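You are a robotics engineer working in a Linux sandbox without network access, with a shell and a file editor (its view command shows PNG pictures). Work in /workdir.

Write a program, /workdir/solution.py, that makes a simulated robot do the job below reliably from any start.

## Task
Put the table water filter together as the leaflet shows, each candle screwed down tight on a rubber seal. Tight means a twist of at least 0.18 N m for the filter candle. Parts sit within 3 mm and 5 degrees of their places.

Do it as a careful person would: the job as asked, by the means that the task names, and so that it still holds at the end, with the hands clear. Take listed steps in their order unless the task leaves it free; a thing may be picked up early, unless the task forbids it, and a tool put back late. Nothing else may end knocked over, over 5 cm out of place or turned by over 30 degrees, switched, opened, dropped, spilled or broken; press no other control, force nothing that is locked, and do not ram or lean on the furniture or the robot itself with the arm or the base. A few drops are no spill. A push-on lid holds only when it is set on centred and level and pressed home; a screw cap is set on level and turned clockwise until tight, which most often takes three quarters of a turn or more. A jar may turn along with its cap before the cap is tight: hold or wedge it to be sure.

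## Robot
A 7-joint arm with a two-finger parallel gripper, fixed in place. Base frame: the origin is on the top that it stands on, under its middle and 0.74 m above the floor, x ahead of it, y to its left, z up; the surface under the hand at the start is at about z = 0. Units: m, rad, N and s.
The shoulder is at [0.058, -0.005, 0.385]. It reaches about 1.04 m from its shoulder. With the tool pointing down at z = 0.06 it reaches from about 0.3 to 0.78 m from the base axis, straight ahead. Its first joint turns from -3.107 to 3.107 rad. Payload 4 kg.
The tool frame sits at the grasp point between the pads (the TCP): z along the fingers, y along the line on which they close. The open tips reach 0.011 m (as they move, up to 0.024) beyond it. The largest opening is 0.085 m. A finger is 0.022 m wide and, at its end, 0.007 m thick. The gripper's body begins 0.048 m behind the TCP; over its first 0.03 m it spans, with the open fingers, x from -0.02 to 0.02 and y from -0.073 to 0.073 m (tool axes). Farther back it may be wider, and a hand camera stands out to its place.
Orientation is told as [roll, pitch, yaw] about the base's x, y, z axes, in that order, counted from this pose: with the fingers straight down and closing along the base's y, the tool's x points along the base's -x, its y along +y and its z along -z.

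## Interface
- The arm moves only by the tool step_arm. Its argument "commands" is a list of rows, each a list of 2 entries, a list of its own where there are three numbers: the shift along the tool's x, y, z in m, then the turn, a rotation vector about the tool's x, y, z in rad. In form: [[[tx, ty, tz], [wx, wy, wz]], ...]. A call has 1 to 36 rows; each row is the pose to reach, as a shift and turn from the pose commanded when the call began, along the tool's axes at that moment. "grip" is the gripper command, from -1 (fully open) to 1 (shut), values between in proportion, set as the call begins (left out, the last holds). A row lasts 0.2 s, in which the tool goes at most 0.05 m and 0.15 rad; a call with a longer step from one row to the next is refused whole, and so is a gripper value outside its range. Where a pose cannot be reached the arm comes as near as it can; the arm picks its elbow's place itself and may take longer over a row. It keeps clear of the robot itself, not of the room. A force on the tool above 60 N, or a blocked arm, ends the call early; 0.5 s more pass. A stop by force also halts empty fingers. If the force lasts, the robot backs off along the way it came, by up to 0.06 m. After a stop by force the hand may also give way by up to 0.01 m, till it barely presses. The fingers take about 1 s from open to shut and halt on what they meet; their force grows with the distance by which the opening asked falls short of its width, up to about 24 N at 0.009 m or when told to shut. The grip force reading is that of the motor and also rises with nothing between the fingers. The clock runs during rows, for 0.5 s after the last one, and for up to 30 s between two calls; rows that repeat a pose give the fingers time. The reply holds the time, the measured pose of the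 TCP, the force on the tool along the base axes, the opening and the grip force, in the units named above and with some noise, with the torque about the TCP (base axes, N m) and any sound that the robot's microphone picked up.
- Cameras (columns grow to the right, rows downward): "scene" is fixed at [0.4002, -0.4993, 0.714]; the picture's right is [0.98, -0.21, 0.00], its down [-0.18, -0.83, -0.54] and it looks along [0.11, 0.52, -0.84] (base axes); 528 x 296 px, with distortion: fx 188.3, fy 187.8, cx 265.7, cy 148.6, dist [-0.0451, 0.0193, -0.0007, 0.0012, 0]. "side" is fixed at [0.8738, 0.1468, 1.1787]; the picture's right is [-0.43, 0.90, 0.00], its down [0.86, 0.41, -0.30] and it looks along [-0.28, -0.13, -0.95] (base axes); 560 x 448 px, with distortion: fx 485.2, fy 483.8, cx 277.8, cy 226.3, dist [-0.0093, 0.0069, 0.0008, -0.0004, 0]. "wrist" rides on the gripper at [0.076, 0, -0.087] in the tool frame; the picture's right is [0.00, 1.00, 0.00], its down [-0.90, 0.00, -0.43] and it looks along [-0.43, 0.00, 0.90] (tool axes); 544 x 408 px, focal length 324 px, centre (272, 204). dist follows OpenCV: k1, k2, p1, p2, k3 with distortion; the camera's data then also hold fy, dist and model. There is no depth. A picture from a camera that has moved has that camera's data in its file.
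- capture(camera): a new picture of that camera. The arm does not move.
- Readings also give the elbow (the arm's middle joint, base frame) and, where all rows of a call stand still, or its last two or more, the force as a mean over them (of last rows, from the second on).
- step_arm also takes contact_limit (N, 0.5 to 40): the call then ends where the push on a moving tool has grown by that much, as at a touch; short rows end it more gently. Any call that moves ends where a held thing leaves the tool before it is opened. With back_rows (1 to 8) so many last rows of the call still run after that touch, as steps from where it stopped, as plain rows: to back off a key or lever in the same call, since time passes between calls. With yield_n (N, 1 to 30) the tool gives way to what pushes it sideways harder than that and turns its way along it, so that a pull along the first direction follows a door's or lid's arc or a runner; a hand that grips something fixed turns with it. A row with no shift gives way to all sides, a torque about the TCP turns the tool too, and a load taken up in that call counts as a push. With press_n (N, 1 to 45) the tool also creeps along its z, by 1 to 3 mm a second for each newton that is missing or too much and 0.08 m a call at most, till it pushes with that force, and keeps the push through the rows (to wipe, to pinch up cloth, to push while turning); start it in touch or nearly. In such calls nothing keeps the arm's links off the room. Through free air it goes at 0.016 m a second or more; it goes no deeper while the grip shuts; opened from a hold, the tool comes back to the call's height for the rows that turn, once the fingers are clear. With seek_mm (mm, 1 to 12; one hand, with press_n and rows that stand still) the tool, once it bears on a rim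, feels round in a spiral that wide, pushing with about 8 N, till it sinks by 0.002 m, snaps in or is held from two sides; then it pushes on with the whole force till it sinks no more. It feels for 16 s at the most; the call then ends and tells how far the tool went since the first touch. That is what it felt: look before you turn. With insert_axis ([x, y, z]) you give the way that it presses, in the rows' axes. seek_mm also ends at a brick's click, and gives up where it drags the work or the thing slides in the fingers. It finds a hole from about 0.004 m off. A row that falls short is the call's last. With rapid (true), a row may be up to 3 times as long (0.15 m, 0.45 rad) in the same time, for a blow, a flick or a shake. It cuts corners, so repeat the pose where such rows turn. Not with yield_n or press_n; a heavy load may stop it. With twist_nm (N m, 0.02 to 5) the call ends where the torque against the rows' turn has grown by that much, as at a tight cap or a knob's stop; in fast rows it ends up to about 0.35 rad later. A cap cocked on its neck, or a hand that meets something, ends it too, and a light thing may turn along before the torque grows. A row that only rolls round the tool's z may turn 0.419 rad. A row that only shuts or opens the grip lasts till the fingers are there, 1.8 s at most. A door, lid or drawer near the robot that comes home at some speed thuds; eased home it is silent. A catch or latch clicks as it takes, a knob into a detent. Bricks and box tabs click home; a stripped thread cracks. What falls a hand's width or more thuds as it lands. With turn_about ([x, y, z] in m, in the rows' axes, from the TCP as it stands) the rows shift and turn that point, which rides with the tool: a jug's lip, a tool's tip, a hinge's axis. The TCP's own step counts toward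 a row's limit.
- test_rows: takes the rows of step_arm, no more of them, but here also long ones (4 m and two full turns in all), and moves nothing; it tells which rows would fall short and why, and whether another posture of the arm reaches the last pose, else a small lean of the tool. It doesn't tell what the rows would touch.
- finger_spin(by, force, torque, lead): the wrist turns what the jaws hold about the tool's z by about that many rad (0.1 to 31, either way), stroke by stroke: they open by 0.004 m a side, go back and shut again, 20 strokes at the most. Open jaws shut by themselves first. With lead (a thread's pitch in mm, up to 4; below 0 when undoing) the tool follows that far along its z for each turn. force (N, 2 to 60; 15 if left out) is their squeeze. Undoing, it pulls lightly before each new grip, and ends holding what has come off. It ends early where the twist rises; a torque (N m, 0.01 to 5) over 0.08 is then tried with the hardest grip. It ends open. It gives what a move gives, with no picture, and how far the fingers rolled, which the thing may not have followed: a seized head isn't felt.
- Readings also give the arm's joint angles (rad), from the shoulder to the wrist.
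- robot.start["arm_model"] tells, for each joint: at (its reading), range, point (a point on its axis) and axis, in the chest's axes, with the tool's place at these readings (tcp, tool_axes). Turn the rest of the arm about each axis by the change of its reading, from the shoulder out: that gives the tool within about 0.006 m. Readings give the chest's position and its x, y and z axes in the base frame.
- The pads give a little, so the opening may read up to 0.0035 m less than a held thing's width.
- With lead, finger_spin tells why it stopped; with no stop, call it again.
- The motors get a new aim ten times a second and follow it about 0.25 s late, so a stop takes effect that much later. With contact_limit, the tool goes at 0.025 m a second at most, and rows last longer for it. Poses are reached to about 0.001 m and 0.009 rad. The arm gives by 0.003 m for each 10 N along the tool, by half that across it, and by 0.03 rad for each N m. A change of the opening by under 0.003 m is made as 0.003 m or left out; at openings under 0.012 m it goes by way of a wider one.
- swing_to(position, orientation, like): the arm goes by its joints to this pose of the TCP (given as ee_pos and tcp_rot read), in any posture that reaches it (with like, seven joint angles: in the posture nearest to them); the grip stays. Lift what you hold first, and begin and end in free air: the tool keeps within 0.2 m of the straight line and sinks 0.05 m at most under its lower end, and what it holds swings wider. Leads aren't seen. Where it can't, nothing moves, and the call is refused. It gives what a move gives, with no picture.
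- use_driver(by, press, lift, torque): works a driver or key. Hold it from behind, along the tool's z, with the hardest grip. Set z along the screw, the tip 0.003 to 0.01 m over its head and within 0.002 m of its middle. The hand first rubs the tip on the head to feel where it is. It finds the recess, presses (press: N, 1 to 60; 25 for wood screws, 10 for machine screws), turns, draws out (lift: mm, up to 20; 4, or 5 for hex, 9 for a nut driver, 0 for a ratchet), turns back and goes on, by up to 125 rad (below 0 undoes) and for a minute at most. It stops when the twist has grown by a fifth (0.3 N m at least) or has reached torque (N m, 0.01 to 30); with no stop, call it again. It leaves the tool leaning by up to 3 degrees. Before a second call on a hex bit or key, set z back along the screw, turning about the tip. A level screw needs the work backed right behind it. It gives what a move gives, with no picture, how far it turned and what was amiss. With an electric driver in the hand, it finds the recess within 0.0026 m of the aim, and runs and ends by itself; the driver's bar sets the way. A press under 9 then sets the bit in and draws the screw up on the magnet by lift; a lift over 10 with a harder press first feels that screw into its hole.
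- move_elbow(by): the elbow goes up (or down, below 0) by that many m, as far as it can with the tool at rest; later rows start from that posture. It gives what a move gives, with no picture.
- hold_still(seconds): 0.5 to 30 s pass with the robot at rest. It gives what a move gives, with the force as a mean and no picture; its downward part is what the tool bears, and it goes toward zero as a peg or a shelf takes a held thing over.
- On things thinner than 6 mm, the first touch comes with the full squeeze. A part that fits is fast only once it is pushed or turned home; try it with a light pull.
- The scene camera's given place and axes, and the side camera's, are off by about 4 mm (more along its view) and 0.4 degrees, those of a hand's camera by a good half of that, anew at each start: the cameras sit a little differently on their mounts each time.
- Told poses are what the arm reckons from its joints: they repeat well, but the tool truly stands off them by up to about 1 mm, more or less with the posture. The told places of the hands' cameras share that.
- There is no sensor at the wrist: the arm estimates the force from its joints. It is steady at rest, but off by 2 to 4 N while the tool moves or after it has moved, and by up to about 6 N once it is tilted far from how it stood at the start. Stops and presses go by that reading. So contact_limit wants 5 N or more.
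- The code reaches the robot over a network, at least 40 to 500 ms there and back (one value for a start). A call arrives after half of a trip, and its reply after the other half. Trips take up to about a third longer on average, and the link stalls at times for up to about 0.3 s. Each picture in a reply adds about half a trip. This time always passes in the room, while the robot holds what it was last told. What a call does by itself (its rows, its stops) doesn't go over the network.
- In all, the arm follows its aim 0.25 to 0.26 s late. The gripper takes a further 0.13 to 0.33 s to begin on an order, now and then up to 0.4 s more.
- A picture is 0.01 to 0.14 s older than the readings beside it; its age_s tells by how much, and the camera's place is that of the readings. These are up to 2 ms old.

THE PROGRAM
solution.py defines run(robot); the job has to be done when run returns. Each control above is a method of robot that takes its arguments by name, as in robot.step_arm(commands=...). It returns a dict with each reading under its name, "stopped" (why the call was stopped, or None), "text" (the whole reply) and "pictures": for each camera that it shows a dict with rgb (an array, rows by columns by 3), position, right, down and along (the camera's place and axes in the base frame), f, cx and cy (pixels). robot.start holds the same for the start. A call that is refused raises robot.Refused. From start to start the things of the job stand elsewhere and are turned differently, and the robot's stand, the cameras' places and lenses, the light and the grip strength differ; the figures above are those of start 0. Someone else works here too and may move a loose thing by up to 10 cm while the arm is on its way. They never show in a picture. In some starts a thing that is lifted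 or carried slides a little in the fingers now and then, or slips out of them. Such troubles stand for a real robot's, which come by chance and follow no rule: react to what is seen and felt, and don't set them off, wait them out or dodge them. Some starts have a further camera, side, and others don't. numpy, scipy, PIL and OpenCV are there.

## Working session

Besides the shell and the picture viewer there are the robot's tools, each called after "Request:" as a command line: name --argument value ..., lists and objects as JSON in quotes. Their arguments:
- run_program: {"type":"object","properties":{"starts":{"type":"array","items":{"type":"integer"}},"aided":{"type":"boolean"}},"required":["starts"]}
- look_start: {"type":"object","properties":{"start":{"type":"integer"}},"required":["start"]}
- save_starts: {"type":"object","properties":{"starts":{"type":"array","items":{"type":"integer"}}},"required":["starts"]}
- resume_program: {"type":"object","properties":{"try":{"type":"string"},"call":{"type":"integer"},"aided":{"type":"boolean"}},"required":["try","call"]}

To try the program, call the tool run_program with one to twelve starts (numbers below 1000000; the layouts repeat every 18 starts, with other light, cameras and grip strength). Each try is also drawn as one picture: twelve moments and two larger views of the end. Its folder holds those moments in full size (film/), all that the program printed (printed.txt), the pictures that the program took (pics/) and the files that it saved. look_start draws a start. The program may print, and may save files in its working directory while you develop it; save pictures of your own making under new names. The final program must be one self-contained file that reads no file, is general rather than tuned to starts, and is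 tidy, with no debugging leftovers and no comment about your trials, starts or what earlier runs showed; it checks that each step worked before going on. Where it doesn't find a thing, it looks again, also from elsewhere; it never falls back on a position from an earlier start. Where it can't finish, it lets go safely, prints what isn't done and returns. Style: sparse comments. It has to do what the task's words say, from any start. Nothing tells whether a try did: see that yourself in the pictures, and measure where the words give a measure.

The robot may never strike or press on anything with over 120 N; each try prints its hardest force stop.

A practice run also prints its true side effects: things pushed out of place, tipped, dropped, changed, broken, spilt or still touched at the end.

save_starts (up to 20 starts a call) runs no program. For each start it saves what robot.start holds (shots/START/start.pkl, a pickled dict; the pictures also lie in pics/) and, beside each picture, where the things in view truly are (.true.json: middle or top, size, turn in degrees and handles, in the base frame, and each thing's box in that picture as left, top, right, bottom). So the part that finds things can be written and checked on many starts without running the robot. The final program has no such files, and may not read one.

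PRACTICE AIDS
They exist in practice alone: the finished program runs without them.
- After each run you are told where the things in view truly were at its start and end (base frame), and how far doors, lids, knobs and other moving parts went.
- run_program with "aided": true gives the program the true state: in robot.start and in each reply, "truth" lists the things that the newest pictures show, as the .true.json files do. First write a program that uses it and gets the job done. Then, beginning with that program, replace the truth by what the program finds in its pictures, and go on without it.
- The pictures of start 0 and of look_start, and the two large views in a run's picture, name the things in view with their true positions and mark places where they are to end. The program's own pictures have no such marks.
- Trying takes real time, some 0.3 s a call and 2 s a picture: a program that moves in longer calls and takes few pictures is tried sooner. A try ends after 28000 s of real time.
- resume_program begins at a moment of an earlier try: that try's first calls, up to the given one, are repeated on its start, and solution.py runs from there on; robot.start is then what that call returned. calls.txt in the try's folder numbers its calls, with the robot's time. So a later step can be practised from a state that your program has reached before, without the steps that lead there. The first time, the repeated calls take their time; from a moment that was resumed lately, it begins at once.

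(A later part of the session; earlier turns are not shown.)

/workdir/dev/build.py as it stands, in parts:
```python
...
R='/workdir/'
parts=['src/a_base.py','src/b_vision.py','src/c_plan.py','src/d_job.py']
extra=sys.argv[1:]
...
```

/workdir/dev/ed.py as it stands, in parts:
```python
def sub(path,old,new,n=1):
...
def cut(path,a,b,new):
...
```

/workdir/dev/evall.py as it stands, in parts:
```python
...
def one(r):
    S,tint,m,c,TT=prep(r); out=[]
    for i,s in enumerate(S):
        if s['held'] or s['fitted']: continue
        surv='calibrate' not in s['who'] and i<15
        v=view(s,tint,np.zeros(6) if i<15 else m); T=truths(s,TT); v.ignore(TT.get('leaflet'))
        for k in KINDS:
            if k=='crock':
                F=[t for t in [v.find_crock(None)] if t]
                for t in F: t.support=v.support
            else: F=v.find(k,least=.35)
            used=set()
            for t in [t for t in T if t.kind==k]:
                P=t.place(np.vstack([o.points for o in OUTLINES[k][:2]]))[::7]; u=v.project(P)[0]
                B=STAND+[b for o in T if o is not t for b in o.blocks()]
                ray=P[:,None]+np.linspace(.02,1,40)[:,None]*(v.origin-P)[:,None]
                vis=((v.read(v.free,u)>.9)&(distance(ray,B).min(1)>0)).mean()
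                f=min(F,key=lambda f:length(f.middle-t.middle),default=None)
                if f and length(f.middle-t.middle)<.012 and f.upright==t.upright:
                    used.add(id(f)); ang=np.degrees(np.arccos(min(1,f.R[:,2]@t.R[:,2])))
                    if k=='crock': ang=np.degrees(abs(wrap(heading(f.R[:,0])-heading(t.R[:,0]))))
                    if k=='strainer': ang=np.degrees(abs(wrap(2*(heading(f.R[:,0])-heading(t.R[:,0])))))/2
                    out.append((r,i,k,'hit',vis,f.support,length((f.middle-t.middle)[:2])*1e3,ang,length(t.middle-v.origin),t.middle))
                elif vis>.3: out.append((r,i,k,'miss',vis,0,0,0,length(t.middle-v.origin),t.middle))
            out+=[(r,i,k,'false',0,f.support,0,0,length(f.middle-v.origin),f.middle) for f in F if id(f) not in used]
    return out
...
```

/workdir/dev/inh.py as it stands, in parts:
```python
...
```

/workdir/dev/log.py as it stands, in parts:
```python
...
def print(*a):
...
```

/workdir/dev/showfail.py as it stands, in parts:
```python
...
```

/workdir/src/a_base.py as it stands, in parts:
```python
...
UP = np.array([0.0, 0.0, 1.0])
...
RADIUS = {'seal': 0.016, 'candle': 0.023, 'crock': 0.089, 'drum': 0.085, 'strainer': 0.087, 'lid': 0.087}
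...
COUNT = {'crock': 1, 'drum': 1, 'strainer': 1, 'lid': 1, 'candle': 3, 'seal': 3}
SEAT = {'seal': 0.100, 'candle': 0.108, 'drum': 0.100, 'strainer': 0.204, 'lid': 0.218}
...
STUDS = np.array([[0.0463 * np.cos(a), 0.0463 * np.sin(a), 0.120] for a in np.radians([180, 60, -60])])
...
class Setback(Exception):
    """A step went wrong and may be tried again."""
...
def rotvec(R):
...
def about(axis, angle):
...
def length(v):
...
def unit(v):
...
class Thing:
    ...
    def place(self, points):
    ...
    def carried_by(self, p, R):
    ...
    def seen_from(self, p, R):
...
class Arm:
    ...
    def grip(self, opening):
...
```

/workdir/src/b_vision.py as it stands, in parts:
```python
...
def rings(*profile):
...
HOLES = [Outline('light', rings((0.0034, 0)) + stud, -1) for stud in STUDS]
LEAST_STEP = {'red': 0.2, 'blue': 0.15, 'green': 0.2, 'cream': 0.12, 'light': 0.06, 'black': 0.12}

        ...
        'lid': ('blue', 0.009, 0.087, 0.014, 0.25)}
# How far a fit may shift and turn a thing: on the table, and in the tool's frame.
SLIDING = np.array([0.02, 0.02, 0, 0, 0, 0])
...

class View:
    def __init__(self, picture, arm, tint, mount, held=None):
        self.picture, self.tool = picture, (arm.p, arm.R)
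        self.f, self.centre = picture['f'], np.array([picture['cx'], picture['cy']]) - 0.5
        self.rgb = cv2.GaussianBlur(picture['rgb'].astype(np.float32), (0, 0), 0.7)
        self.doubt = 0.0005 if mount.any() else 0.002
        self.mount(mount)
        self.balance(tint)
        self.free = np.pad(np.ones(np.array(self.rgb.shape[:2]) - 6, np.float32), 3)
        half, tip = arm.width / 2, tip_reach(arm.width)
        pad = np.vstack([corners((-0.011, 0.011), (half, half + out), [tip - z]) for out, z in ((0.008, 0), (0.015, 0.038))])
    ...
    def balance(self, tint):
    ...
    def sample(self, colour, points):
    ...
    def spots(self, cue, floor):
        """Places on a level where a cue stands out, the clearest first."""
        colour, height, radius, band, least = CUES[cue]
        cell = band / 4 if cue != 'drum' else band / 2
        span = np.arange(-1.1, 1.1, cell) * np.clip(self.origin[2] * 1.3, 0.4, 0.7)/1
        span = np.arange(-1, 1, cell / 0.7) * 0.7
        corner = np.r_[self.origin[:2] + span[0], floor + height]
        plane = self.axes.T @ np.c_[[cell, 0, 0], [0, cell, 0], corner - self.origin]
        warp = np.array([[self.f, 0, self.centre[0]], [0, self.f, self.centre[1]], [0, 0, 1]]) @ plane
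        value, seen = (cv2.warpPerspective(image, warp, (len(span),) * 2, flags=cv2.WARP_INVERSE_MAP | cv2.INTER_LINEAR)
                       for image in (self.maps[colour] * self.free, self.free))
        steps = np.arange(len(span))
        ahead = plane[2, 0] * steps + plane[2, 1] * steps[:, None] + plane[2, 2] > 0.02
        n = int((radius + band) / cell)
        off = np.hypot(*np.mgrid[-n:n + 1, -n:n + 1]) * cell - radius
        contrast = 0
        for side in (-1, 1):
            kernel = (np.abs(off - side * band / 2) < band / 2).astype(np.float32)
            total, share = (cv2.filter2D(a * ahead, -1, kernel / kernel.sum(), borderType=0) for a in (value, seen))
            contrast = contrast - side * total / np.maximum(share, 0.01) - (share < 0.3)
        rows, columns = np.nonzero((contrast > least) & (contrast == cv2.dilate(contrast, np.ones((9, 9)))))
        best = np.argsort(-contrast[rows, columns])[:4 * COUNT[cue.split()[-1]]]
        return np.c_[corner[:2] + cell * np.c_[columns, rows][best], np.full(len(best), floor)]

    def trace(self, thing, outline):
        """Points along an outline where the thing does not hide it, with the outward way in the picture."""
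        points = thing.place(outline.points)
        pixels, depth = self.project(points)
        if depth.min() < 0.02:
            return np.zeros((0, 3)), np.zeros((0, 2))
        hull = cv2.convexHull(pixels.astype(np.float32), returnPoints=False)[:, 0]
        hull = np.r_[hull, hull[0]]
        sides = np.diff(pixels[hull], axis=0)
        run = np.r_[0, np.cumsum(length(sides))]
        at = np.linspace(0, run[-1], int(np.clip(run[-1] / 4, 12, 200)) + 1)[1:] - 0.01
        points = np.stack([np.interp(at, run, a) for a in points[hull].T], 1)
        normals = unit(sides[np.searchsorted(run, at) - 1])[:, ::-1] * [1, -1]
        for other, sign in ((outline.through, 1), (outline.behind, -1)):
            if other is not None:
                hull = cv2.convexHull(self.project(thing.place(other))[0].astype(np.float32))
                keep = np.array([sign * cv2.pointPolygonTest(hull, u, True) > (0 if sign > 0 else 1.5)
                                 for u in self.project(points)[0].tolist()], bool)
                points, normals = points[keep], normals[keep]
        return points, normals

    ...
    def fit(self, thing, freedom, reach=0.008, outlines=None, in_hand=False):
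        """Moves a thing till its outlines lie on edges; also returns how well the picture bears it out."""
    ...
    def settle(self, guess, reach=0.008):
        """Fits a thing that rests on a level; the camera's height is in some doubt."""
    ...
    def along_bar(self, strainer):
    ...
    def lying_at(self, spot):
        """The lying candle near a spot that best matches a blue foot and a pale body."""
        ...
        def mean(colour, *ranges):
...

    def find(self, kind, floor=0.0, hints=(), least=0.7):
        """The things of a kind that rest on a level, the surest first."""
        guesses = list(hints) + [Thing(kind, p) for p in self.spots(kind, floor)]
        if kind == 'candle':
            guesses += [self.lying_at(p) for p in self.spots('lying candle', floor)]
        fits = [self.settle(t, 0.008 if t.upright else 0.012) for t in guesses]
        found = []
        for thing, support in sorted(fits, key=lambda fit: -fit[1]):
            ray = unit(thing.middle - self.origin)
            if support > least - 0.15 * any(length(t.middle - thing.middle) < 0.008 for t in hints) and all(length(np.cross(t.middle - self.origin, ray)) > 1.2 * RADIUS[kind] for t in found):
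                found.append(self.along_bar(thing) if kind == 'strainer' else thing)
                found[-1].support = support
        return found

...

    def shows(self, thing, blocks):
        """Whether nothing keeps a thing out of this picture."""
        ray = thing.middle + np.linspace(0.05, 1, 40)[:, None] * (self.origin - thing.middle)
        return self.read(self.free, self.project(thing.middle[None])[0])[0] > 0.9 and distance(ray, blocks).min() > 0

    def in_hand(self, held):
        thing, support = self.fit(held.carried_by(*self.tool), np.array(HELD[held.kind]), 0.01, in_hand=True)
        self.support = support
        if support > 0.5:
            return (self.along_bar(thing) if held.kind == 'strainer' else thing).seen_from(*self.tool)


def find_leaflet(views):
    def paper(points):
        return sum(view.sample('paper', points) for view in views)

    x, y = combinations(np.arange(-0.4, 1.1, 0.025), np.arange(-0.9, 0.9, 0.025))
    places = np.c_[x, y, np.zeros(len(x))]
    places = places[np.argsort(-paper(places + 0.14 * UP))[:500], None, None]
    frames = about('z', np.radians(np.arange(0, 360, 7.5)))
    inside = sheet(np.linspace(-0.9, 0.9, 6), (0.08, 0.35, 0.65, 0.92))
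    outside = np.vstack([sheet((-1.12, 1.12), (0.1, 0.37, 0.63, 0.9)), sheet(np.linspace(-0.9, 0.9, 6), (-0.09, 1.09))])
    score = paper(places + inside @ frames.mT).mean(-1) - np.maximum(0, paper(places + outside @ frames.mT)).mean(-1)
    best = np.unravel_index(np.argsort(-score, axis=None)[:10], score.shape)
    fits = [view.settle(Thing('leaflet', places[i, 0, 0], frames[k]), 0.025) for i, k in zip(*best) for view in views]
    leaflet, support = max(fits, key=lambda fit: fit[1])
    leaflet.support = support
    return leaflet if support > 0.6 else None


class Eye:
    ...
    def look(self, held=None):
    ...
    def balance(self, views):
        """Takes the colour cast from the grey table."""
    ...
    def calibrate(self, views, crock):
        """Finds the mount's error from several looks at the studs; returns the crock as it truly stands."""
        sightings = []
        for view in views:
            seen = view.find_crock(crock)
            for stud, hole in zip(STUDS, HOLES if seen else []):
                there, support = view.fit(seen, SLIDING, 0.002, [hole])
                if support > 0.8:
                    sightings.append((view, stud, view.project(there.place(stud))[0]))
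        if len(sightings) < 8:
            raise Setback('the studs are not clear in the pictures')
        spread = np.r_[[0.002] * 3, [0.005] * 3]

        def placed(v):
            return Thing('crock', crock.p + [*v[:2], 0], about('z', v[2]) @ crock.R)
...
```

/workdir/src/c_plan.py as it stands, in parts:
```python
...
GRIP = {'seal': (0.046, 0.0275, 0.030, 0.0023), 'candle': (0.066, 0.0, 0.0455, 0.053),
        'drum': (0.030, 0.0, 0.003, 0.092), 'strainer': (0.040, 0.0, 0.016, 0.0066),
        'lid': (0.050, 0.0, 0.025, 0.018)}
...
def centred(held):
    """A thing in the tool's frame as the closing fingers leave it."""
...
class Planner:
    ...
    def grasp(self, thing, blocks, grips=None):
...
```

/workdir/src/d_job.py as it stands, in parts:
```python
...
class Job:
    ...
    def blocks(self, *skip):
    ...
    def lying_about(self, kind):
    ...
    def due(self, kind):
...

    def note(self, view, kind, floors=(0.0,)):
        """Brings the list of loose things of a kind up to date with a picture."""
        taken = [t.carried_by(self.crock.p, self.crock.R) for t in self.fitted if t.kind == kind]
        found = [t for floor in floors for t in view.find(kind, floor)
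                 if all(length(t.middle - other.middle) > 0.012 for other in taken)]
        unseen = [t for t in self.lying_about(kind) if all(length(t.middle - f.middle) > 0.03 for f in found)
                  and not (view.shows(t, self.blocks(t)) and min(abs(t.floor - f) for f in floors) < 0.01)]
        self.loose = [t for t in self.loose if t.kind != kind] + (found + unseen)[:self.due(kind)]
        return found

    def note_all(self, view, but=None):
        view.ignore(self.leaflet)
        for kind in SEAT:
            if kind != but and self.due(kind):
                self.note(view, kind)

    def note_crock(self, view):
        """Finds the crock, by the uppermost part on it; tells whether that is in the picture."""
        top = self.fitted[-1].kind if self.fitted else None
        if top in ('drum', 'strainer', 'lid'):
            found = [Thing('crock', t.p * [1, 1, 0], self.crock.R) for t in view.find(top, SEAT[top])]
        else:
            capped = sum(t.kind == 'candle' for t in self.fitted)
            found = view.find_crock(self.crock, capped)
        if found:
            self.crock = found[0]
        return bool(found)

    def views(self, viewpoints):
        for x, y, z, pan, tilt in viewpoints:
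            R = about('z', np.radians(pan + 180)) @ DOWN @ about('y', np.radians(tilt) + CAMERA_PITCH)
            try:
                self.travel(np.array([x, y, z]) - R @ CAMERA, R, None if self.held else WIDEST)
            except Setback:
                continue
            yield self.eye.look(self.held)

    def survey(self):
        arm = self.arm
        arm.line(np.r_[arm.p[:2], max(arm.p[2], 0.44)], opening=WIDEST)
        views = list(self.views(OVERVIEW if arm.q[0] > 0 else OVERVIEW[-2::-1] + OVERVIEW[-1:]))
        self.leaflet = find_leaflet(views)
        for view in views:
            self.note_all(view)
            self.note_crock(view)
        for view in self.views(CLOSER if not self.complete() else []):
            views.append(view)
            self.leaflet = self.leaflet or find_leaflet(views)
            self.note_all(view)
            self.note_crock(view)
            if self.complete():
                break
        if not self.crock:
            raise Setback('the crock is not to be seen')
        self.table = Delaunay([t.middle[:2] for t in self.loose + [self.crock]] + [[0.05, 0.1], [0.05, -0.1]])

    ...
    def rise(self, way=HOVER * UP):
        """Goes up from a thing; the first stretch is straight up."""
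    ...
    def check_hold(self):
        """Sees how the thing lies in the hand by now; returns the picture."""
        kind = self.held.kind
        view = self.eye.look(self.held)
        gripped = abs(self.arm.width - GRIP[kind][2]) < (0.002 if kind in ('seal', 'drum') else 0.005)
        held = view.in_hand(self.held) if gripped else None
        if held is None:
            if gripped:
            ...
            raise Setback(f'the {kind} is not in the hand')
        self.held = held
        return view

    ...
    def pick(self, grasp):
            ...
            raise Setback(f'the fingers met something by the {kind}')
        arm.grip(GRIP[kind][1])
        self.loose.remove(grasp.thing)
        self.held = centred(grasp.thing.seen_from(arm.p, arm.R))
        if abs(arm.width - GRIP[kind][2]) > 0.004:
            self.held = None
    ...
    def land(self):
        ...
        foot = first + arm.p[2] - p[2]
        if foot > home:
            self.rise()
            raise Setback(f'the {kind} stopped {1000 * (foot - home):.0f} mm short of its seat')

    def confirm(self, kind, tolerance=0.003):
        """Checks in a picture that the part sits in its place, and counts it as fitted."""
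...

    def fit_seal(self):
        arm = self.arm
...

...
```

View /tmp/a.png

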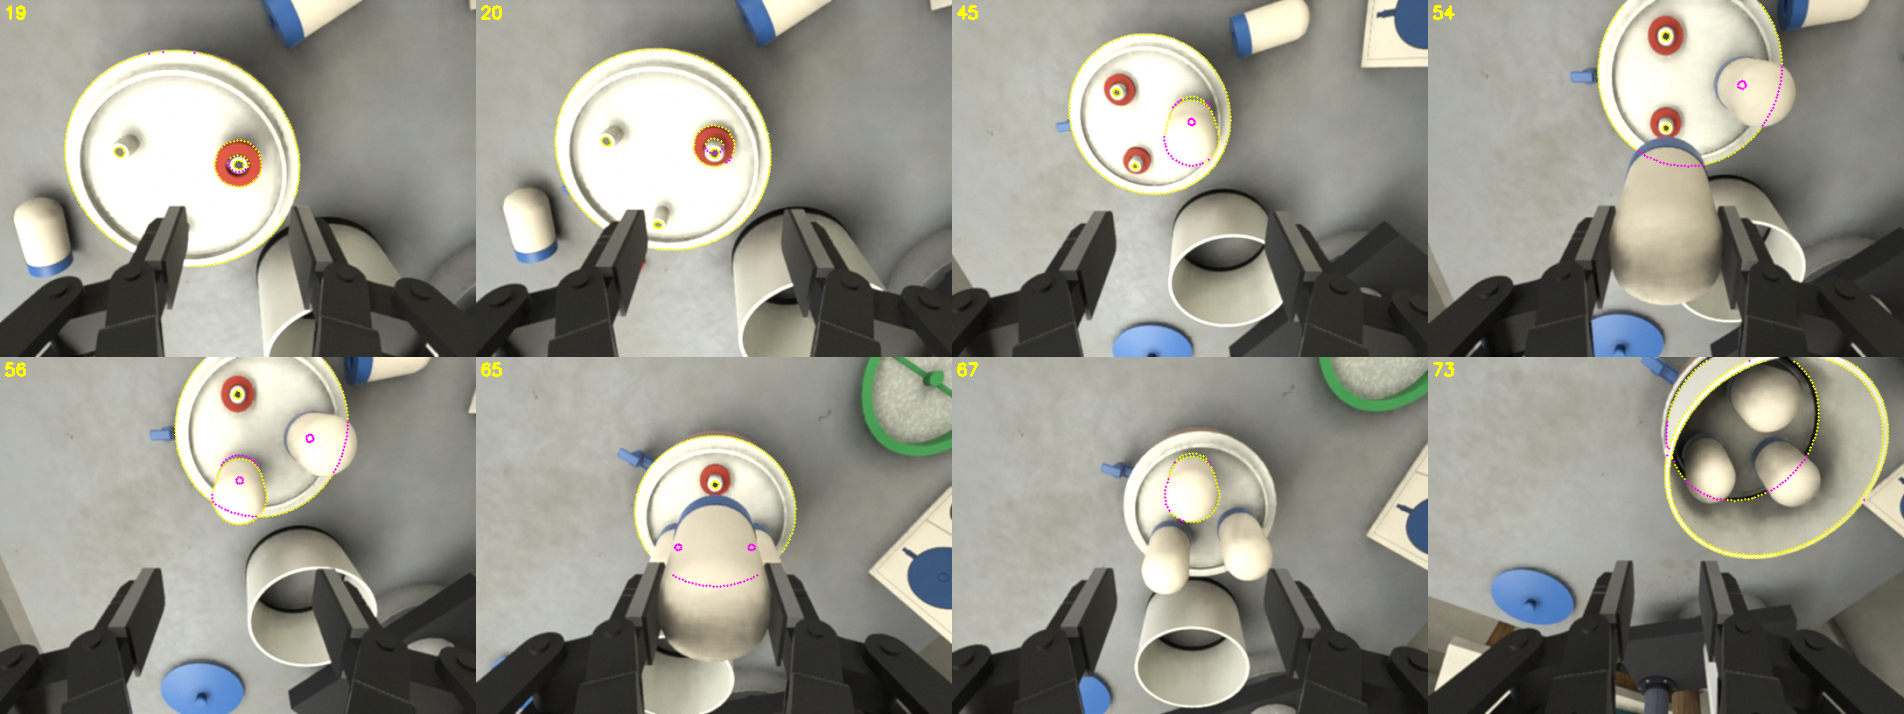

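```bash
cd /workdir && python3 - <<'E'
import sys; sys.path.insert(0,'dev')
from ed import *
sub('b_vision.py',"'blue': 0.15,","'blue': 0.08,")
sub('b_vision.py',"> (0 if sign > 0 else 1.5)","> (0 if sign > 0 else 2.5)")
cut('b_vision.py','    def find(self','    def shows(','''    def find(self, kind, floor=0.0, hints=()):
        """The things of a kind that rest on a level, the surest first; less is asked of one that is expected."""
        guesses = [Thing(kind, p) for p in self.spots(kind, floor)]
        if kind == 'candle':
            guesses += [self.lying_at(p) for p in self.spots('lying candle', floor)]
        fits = [self.settle(t, 0.008 if t.upright else 0.012) for t in guesses]
        for hint, reach in [(t, reach) for t in hints for reach in (0.003, 0.008)]:
            thing, support = self.settle(hint, reach)
            fits.append((thing, support + 0.15 * (length(thing.middle - hint.middle) < 0.008)))
        found = []
        for thing, support in sorted(fits, key=lambda fit: -fit[1]):
            ray = unit(thing.middle - self.origin)
            if support > 0.7 and all(length(np.cross(t.middle - self.origin, ray)) > 1.2 * RADIUS[kind] for t in found):
                found.append(self.along_bar(thing) if kind == 'strainer' else thing)
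                found[-1].support = support
        return found

    def find_crock(self, known, capped=0):
        """The crock by its flange, then by the holes in its open studs; None where it is not to be seen."""
        guesses = [known] * bool(known) + [Thing('crock', p, known.R if known else np.eye(3)) for p in self.spots('crock', 0)]
        for crock, support in sorted(map(self.settle, guesses), key=lambda fit: -fit[1]):
            self.support = support
            if support < (0.45 if capped else 0.6):
                break
            if capped == 3:
                if self.sample('pale', crock.place(STUDS + 0.06 * UP)).max() > 0.4:
                    return crock
                continue
            frames = crock.R @ about('z', np.radians(np.arange(-60, 60, 1.5)))
            points = crock.p + (STUDS[capped:, None] + rings((0.001, 0), (0.005, 0))[::8]) @ frames.mT[:, None]
            light = self.sample('light', points)
            depth = (1 - light[..., :8].mean(-1) / np.maximum(np.median(light[..., 8:], -1), 0.8)) * (light.min(-1) > 0)
            depth *= np.median(light[..., 8:], -1) > 0.8
            best = np.argmax(depth.sum(1))
            self.depth = depth[best]
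            if depth[best].max() > 0.15:
                holes = [hole for hole, clear in zip(HOLES[capped:], depth[best] > 0.1) if clear]
                return self.fit(Thing('crock', crock.p, frames[best]), np.array([0.001, 0.001, 0, 0, 0, 0.05]), 0.002, holes)[0]

''')
cut('b_vision.py','    def in_hand(','\n\ndef find_leaflet','''    def in_hand(self, held):
        """How a thing lies between the fingers, in the tool's frame; None where it is not about there."""
        fits = [self.fit(held.carried_by(*self.tool), np.array(HELD[held.kind]), reach, in_hand=True) for reach in (0.002, 0.01)]
        thing, support = fits[int(fits[1][1] > fits[0][1] + 0.05)]
        self.support = support
        if support > 0.45:
            return (self.along_bar(thing) if held.kind == 'strainer' else thing).seen_from(*self.tool)
''')
cut('b_vision.py',"# How far a fit may shift",'\n\nclass View','''# How far a fit may shift and turn a held thing, along and about the tool's axes.
HELD = {'seal': (0.003, 0.0003, 0.0004, 0.003, 0.003, 0), 'candle': (0.003, 0.0003, 0.001, 0.005, 0.02, 0.005),
        'drum': (0.002, 0.0005, 0.0005, 0.01, 0.02, 0.02), 'strainer': (0.003, 0.001, 0.001, 0.02, 0.03, 0),
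        'lid': (0.003, 0.001, 0.001, 0.02, 0.03, 0)}
''')
sub('b_vision.py',"view.fit(seen, SLIDING, 0.002, [hole])","view.fit(seen, np.array([0.01, 0.01, 0, 0, 0, 0]), 0.002, [hole])")
sub('b_vision.py',"""        span = np.arange(-1.1, 1.1, cell) * np.clip(self.origin[2] * 1.3, 0.4, 0.7)/1
        span = np.arange(-1, 1, cell / 0.7) * 0.7
""","""        span = np.arange(-0.65, 0.65, cell)
""")
sub('b_vision.py',"return leaflet if support > 0.6 else None","return leaflet if support > 0.65 else None")

cut('d_job.py','    def note(self','    def note_all(','''    def note(self, view, kind, floors=(0.0,)):
        """Brings the list of loose things of a kind up to date with a picture."""
        known = self.lying_about(kind)
        taken = [t.carried_by(self.crock.p, self.crock.R) for t in self.fitted if t.kind == kind]
        found = [t for floor in floors for t in view.find(kind, floor, [k for k in known if abs(k.floor - floor) < 0.002])
                 if all(length(t.middle - other.middle) > 0.012 for other in taken)]
        unseen = [t for t in known if all(length(t.middle - f.middle) > 0.03 for f in found)]
        unseen.sort(key=lambda t: view.shows(t, self.blocks(t)))
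        self.loose = [t for t in self.loose if t.kind != kind] + (found + unseen)[:self.due(kind)]
        return found

''')
cut('d_job.py',"        if top in ('drum', 'strainer', 'lid'):",'    def views(','''        if top in ('drum', 'strainer', 'lid'):
            hint = self.fitted[-1].carried_by(self.crock.p, self.crock.R)
            found = next((Thing('crock', t.p * [1, 1, 0], self.crock.R) for t in view.find(top, SEAT[top], [hint])), None)
        else:
            found = view.find_crock(self.crock, sum(t.kind == 'candle' for t in self.fitted))
        self.crock = found or self.crock
        return bool(found)

''')
sub('d_job.py',"        self.leaflet = find_leaflet(views)\n","        self.eye.balance(views)\n        self.leaflet = find_leaflet(views)\n")
cut('d_job.py',"    def confirm(self",'    def fit_seal(','''    def confirm(self, kind):
        """Checks in a picture that the part sits in its place, and counts it as fitted."""
        view, seat = self.eye.look(), Thing(kind, self.seat(kind, SEAT[kind]))
        found, support = view.settle(seat, 0.003)
        print('confirm', kind, support, found.p - seat.p)
        if support < 0.4 or length(found.p - seat.p) > 0.003:
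            raise Setback(f'the {kind} does not sit in its place')
        self.fitted.append(seat.seen_from(self.crock.p, self.crock.R))
        before = self.crock
        self.note_crock(view)
        if COUNT[kind] == 1:
            self.crock = Thing('crock', (self.crock.p + before.p) / 2, before.R)

''')
sub('d_job.py',"""        self.held = held
        return view""","""        print('in hand', kind, view.support, np.round((held.middle - self.held.middle) * 1e3, 1), np.round(np.degrees(rotvec(held.R @ self.held.R.T)), 1))
        self.held = held
        return view""")
sub('d_job.py',"""        arm.grip(GRIP[kind][1])
        self.loose.remove(grasp.thing)
        self.held = centred(grasp.thing.seen_from(arm.p, arm.R))
""","""        between = grasp.thing.seen_from(arm.p, arm.R)
        view = self.eye.look()
        thing, support = view.settle(grasp.thing, 0.003)
        print('bottom', kind, support, np.round((thing.middle - grasp.thing.middle) * 1e3, 1))
        if support < 0.4 or length(thing.middle - grasp.thing.middle) > 0.004:
            self.rise(grasp.away)
            self.note(self.eye.look(), kind, (grasp.thing.floor,))
            return False
        arm.grip(GRIP[kind][1])
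        self.loose.remove(grasp.thing)
        self.held = centred(grasp.thing.seen_from(arm.p, arm.R))
""")
sub('d_job.py',"        between = grasp.thing.seen_from(arm.p, arm.R)\n","")
sub('d_job.py',"        if foot > home:\n","        print('landed', kind, foot)\n        if foot > home:\n")
E
sed -i 's/F=v.find(k,least=.35)/F=v.find(k)/' dev/evall.py; sed -i 's/,least=.35//' dev/showfail.py
python3 dev/inh.py 013_start0 | cut -c1-100 | awk 'NR%3==2'; python3 dev/onc.py 013_start0 "[19]" | tail -18; python3 dev/evall.py crock; python3 dev/build.py log
```

```text
16 seal pick 0.98 fit-prior [ 0.  -0.  -0.2] [-0.  -0.1  0. ] truth-prior [ 0.3 -0.8 -0.3] tilt [0] 
23 seal pick 1.0 fit-prior [ 0.2  0.1 -0.2] [-0.  -0.1 -0. ] truth-prior [0.4 0.3 0.1] tilt [0] 0.4
30 seal pick 0.98 fit-prior [ 0.8  0.4 -0.3] [-0.  -0.1 -0. ] truth-prior [ 0.9  0.6 -0.4] tilt [0] 
37 candle pick 1.0 fit-prior [ 0.  -0.7 -0.3] [-0.2  0.4 -0.2] truth-prior [-0.  -1.1 -0.3] tilt [90
43 candle land 0.98 fit-prior [-0.3 -0.2  0.4] [-0.1 -0.9 -0. ] truth-prior [-0.1 -0.3  1.9] tilt [1
49 candle set_down 0.97 fit-prior [0.5 0.  1.5] [-0.2 -0.1 -0.3] truth-prior [-0.7 -0.4  2.1] tilt [
55 candle land 0.97 fit-prior [-0.4  0.3 -0.3] [-0.3  0.4  0. ] truth-prior [-0.4 -0.   0.4] tilt [0
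64 candle pick 0.94 fit-prior [-0.2  0.1 -0.8] [-0.   0.6  0. ] truth-prior [ 0.5 -0.3 -0.7] tilt [0
70 drum pick 0.55 fit-prior [ 1.2  0.8 -1.1] [-0.4 -0.   0.2] truth-prior [ 0.5  0.1 -0.1] tilt [0] 
76 strainer pick 0.99 fit-prior [ 0.4  0.3 -0.4] [ 0.1 -0.5  0. ] truth-prior [-0.3  0.3 -0.1] tilt 
82 lid pick 0.99 fit-prior [ 0.  -0.4 -0.5] [ 0.4  0.  -0. ] truth-prior [ 0.3 -0.6 -0.1] tilt [0] 0
43 check_hold candle crock 1.00 [0.1 0.6] -0.1 [0.66 0.47 0.51]
44 check_hold candle crock 1.00 [-0.   0.2] 0.3 [0.   0.   0.45]
45 confirm None crock 1.00 [-0.2  0.5] -0.1 [0.43 0.48] candle 0.68 [-0.1  0.3  0. ] freez 0.70 [0.2 0.1 1.8]
54 check_hold candle crock 0.83 [-0.1 -0.1] -0.0 [0.65 0.69]
55 check_hold candle crock 0.72 [0.3 0. ] -0.3 [0.   0.67]
56 confirm None crock 0.77 [0.1 0.2] -0.3 [0.67] candle 0.95 [0.4 0.2 0. ] freez 0.95 [ 0.5 -0.1  1. ]
65 check_hold candle crock 1.00 [-0.5  0.5] -0.3 [0.7]
66 check_hold candle crock 0.15 None None [-0.]
67 confirm None crock 0.79 [-0.2  0.2] -0.2 0 candle 0.79 [-0.6  0.   0. ] freez 0.79 [-0.1 -0.1  1.9]
71 check_hold drum 
72 check_hold drum 
73 confirm None  drum 0.66 [1.4 0.2 0. ] freez 0.66 [1.4 0.3 0.8]
77 check_hold strainer 
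78 check_hold strainer 
79 confirm None  strainer 1.00 [ 0.3 -0.   0. ] freez 1.00 [ 0.3 -0.   0.8]
83 check_hold lid 
84 check_hold lid 
85 confirm None  lid 0.98 [ 0.1 -0.4  0. ] freez 0.98 [ 0.2 -0.4  0.4]
crock well seen: 113 found>.6: 113 | partly: 56 49
   err survey [0.57 2.22 5.2  7.84] near None ang [2.0000e-02 2.0000e-01 1.2013e+02 1.2201e+02] support [1. 1. 1. 1.]
   false [('22', 17, 0.71)]
   missed []
1327 lines
```

```bash
cd /workdir; ls; ls dev src runs; wc -l src/*; cat src/a_base.py
```

```text
dev
pics
runs
shots
solution.py
src
start0
dev:
aid.py
build.py
data.py
db.py
ed.py
ev.py
evall.py
geo.py
inh.py
k0.py
lay.py
log.py
meas.py
meas2.py
onc.py
ov.py
sheet.py
showfail.py
tour.py
x0.py
x1.py
x2.py
x3.py
x4.py
x5.py
x6.py
x7.py
xh.py
xh2.py
xh3.py

runs:
002_start0
003_start0
004_start0
005_start0
006_start0
007_start0
008_start0
009_start0
010_start0
011_start0
012_start0
013_start0
014_start19
014_start27
014_start29
015_start18
015_start20
015_start21
015_start22
015_start23
015_start24
015_start25
015_start26
016_start28
016_start30
016_start31
016_start32
016_start33
016_start34
016_start35

src:
a_base.py
b_vision.py
c_plan.py
d_job.py
  284 src/a_base.py
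  371 src/b_vision.py
  164 src/c_plan.py
  467 src/d_job.py
 1286 total
"""Puts the table water filter together: seals, candles, drum, strainer, lid."""
from dataclasses import dataclass, field
from functools import lru_cache

import cv2
import numpy as np
from scipy.ndimage import map_coordinates
from scipy.optimize import least_squares
from scipy.spatial import Delaunay
from scipy.spatial.transform import Rotation

UP = np.array([0.0, 0.0, 1.0])
DOWN = np.diag([-1.0, 1.0, -1.0])
CAMERA = np.array([0.076, 0.0, -0.087])
CAMERA_PITCH = 0.444
WRIST = 0.309
WIDEST = 0.085
HOVER = 0.14

# A thing's frame lies in the middle of its foot, z along its axis; the crock's x points to its tap.
RADIUS = {'seal': 0.016, 'candle': 0.023, 'crock': 0.089, 'drum': 0.085, 'strainer': 0.087, 'lid': 0.087}
HEIGHT = {'seal': 0.008, 'candle': 0.089, 'crock': 0.120, 'drum': 0.122, 'strainer': 0.021, 'lid': 0.034}
COUNT = {'crock': 1, 'drum': 1, 'strainer': 1, 'lid': 1, 'candle': 3, 'seal': 3}
SEAT = {'seal': 0.100, 'candle': 0.108, 'drum': 0.100, 'strainer': 0.204, 'lid': 0.218}
DECK = 0.100
DRUM_WALL = 0.0815
STUDS = np.array([[0.0463 * np.cos(a), 0.0463 * np.sin(a), 0.120] for a in np.radians([180, 60, -60])])
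PITCH = 0.0018


class Setback(Exception):
    """A step went wrong and may be tried again."""


# ---------------------------------------------------------------- geometry

def turn(vector):
    return Rotation.from_rotvec(vector).as_matrix()


def rotvec(R):
    return Rotation.from_matrix(R).as_rotvec()


def about(axis, angle):
    return turn(np.multiply.outer(angle, np.eye(3)['xyz'.index(axis)]))


def length(v):
    return np.linalg.norm(v, axis=-1)


def unit(v):
    return v / np.maximum(length(v), 1e-9)[..., None]


def wrap(angle):
    return (angle + np.pi) % (2 * np.pi) - np.pi


def heading(v):
    return np.arctan2(v[..., 1], v[..., 0])


def circle(radius, z, n=48):
    a = np.arange(n) * 2 * np.pi / n
    return np.c_[radius * np.cos(a), radius * np.sin(a), np.full(n, z)]


def corners(xs, ys, zs):
    return np.array([[x, y, z] for x in xs for y in ys for z in zs])


def combinations(*lists):
    return [a.ravel() for a in np.meshgrid(*lists, indexing='ij')]


def lying(yaw):
    """Frame of a lying candle whose dome points along yaw; its x is down."""
    return about('z', yaw) @ about('y', np.pi / 2)


@dataclass(eq=False)
class Thing:
    kind: str
    p: np.ndarray
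    R: np.ndarray = field(default_factory=lambda: np.eye(3))

    @property
    def middle(self):
        return self.p + self.R[:, 2] * HEIGHT.get(self.kind, 0) / 2

    @property
    def upright(self):
        return self.R[2, 2] > 0.9

    @property
    def floor(self):
        return self.p[2] - (0 if self.upright else RADIUS[self.kind])

    def place(self, points):
        return np.asarray(points) @ self.R.T + self.p

    def carried_by(self, p, R):
        return Thing(self.kind, p + R @ self.p, R @ self.R)

    def seen_from(self, p, R):
        return Thing(self.kind, R.T @ (self.p - p), R.T @ self.R)

    def blocks(self):
        foot, yaw = self.p[2], heading(self.R[:, 0])
        if self.kind == 'leaflet':
            wedge = [(0.0, 0.097, 0.07), (0.02, 0.077, 0.135), (0.04, 0.057, 0.2), (0.05, 0.032, 0.268)]
            wall = block(self.place([0, 0.42, 0]), 0, 2.0, (0.9, 0.2), yaw)
            return [block(self.place([0, y, 0]), 0.005, top, (0.212, half), yaw) for y, half, top in wedge] + [wall]
        if self.kind == 'crock':
            tap = block(self.place([0.11, 0, 0]), 0.006, 0.06, (0.018, 0.008), yaw)
            return [block(self.p, RADIUS['crock'], 0.107), tap] + [block(s, 0.007, s[2]) for s in self.place(STUDS)]
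        if self.kind == 'lid':
            return [block(self.p, RADIUS['lid'], foot + 0.015), block(self.p, 0.013, foot + HEIGHT['lid'])]
        if self.kind == 'candle' and not self.upright:
            return [block(self.middle, 0.006, foot + RADIUS['candle'], (0.039, 0.017), heading(self.R[:, 2]))]
        return [block(self.p, RADIUS[self.kind], foot + HEIGHT[self.kind])]

    def balls(self):
        if self.kind == 'seal':
            points, radius = [[0, 0, 0.004]], 0.016
        elif self.kind == 'candle':
            points, radius = [[0, 0, z] for z in (0.018, 0.045, 0.068)], 0.026
        else:
            levels = np.arange(0.011, HEIGHT[self.kind], 0.05)
            points, radius = np.vstack([circle(r, z, 16) for z in levels for r in (0.04, 0.075)]), 0.012
        return np.c_[self.place(points), np.full(len(points), radius)]


def block(centre, rounding, top, half=(0, 0), yaw=0, bottom=-1):
    """An obstacle: an upright prism on a rounded rectangle."""
    return [centre[0], centre[1], rounding, top, *half, yaw, bottom]


STAND = [block((0, 0), 0.14, 0.09), block((0.02, 0.049), 0.002, 0.108, (0.105, 0.17), bottom=0.075),
         block((0.06, 0), 0.055, 0.44), block((-0.05, 0.176), 0.032, 1.2, bottom=0.075)]


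def distance(points, blocks):
    x, y, rounding, top, half_x, half_y, yaw, bottom = np.asarray(blocks, float).T
    dx, dy, z = points[..., :1] - x, points[..., 1:2] - y, points[..., 2:]
    c, s = np.cos(yaw), np.sin(yaw)

    def outside(a, b):
        return np.hypot(np.maximum(a, 0), np.maximum(b, 0)) + np.minimum(np.maximum(a, b), 0)

    side = outside(np.abs(c * dx + s * dy) - half_x, np.abs(c * dy - s * dx) - half_y) - rounding
    return outside(side, np.maximum(z - top, bottom - z)).min(-1)


def tip_reach(opening):
    return np.sqrt(0.0567 ** 2 - (opening / 2 - 0.0055) ** 2) - 0.032


def hand_balls(opening):
    half, tip = opening / 2, tip_reach(opening)
    balls = [[0, 0, -0.09, 0.042], [0, 0, -0.125, 0.045], [0.08, 0, -0.1, 0.022], [-0.04, 0, -0.1, 0.024]]
    balls += [[0, 0, z, 0.048] for z in (-0.17, -0.21, -0.26, -0.31)]
    for s in (-1, 1):
        balls += [[0.007 * k, s * (half + 0.0035), tip - z, 0.005] for k in (-1, 1) for z in (0.004, 0.016)]
        balls += [[0, s * (half + 0.004), tip - 0.03, 0.013], [0, s * (half + 0.011), tip - 0.047, 0.017],
                  [0, s * (0.036 + half / 2), -0.055, 0.02], [0, s * 0.035, -0.08, 0.022],
                  [0.075, s * 0.03, -0.137, 0.031]]
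    return np.array(balls)


class Kinematics:
    def __init__(self, start):
        model = start['arm_model']
        axes, origin = np.array(start['chest axes']), np.array(start['chest position'])
        self.zero, self.range = np.array(model['at']), np.array(model['range'])
        self.point = np.array(model['point']) @ axes + origin
        self.axis = unit(np.array(model['axis']) @ axes)
        self.tcp = np.array(model['tcp']) @ axes + origin
        self.tool = turn(rotvec((np.array(model['tool_axes']) @ axes).T))
        self.shoulder = np.r_[self.point[0, :2], self.point[1, 2]]

    def forward(self, q):
        """Tool poses and the joints' points and axes for rows of joint angles."""
        R, t = np.tile(np.eye(3), (len(q), 1, 1)), np.zeros((len(q), 3))
        points, axes = np.empty((2, len(q), 7, 3))
        for j in range(7):
            points[:, j], axes[:, j] = R @ self.point[j] + t, R @ self.axis[j]
            R = R @ turn(np.outer(q[:, j] - self.zero[j], self.axis[j]))
            t = points[:, j] - R @ self.point[j]
        return R @ self.tcp + t, R @ self.tool, points, axes

    def solve(self, p, R):
        """Elbow-up postures for rows of poses, and how far each is from a limit (below 0: out of reach)."""
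        q = np.tile([0, 0.7, 0, 1.4, 0, 1.0, 0], (len(p), 1))
        q[:, 0] = heading(p - WRIST * R[:, :, 2] - self.shoulder)
        rest = self.forward(q)[1].transpose(0, 2, 1) @ R
        q[:, 6] = np.arctan2(rest[:, 0, 1] - rest[:, 1, 0], rest[:, 0, 0] + rest[:, 1, 1])
        free = np.array([1, 1, 0, 1, 1, 1, 1])[:, None]
        for _ in range(14):
            p_now, R_now, points, axes = self.forward(q)
            error = np.c_[p - p_now, 0.3 * rotvec(R @ R_now.transpose(0, 2, 1))]
            J = np.concatenate([np.cross(axes, p_now[:, None] - points), 0.3 * axes], 2) * free
            dq = (J @ np.linalg.solve(J.transpose(0, 2, 1) @ J + 1e-5 * np.eye(6), error[..., None]))[..., 0]
            q += dq / np.maximum(1, 2 * np.abs(dq).max(1))[:, None]
            q[:, 3] = np.maximum(q[:, 3], 0.05)
        q = wrap(q)
        slack = np.minimum(q - self.range[:, 0], self.range[:, 1] - q)
        slack = np.c_[slack, q[:, 1] + 0.35, q[:, 3] - 0.2, 1.9 - np.abs(q[:, 4]), q[:, 5]].min(1)
        return q, np.where(length(error) < 1e-3, slack - 0.08, -1.0)

    def clearance(self, q, balls, blocks):
        p, R, points, _ = self.forward(q)
        shoulder, elbow, wrist = points[:, 1], points[:, 3], points[:, 5]
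        links = [elbow + (wrist - elbow) * k for k in (0, 0.25, 0.5, 0.75)]
        links += [shoulder + (elbow - shoulder) * k for k in (0.5, 0.75)]
        arm = (distance(np.stack(links, 1), blocks) - 0.058).min(1)
        centres = p[:, None] + balls[:, :3] @ R.transpose(0, 2, 1)
        hand = (distance(centres, blocks) - balls[:, 3]).min(1)
        bulky = balls[:, 3] > 0.0165
        table = (centres[:, bulky, 2] - balls[bulky, 3]).min(1) + 0.01
        return np.minimum(np.minimum(arm, hand), table)


class Arm:
    def __init__(self, robot):
        self.robot = robot
        self.model = Kinematics(robot.start)
        self.read(robot.start)
        self.opening = self.width

    def read(self, reply):
        self.p = np.array(reply['ee_pos'])
        self.R = Rotation.from_euler('xyz', reply['tcp_rot']).as_matrix() @ DOWN
        self.q = np.array(reply['joint angles'])
        self.width = reply['width']
        self.push, self.twist = reply['wrist_force'][2], reply['torque'][2]
        self.stopped = reply.get('stopped') or ''

    def step(self, rows, opening=None, **options):
        if opening is not None:
            self.opening = opening
            options['grip'] = float(np.clip(1 - 2 * opening / WIDEST, -1, 1))
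        self.read(self.robot.step_arm(commands=np.asarray(rows, float).tolist(), **options))
        return not self.stopped

    def follow(self, p, R, rest=0, **options):
        rows = np.stack([(p - self.p) @ self.R, rotvec(self.R.T @ R)], 1)
        return self.step(np.concatenate([rows] + [rows[-1:]] * rest), **options)

    def line(self, p, R=None, stride=0.04, **options):
        swing = np.zeros(3) if R is None else rotvec(self.R.T @ R)
        n = min(int(max(length(p - self.p) / stride, length(swing) / 0.12)) + 1, 32)
        share = np.arange(1, n + 1)[:, None] / n
        return self.follow(self.p + share * (p - self.p), self.R @ turn(share * swing), **options)

    def touch(self, p, R=None, force=8):
        """Goes slowly towards p; tells whether it met something."""
        return not self.line(p, R, stride=0.004, contact_limit=force)

    def grip(self, opening):
        self.step(np.zeros((1, 2, 3)), opening)

    def swing(self, q, pose=None, splits=2):
        """Goes by the joints, which keeps the elbow where it was planned to be."""
        p, R = pose or [a[0] for a in self.model.forward(q[None])[:2]]
        angles = Rotation.from_matrix(R @ DOWN).as_euler('xyz')
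        try:
            self.read(self.robot.swing_to(position=p.tolist(), orientation=angles.tolist(), like=q.tolist()))
        except self.robot.Refused:
            if not splits:
                raise
            return self.swing((self.q + q) / 2, None, splits - 1) and self.swing(q, pose, splits - 1)
        return not self.stopped

    def roll(self, angle, stride, sink=0.0, **options):
        """Rolls the tool about its z, clockwise seen from behind; returns how far it came."""
        n = int(np.ceil(abs(angle) / stride))
        before = self.q[6], self.R
        rows = np.arange(1, n + 1)[:, None, None] / n * np.array([[0, 0, sink], [0, 0, angle]])
        self.step(rows, **options)
        rough = before[0] - self.q[6]
        return rough + wrap(heading((before[1].T @ self.R)[:, 0]) - rough)
```

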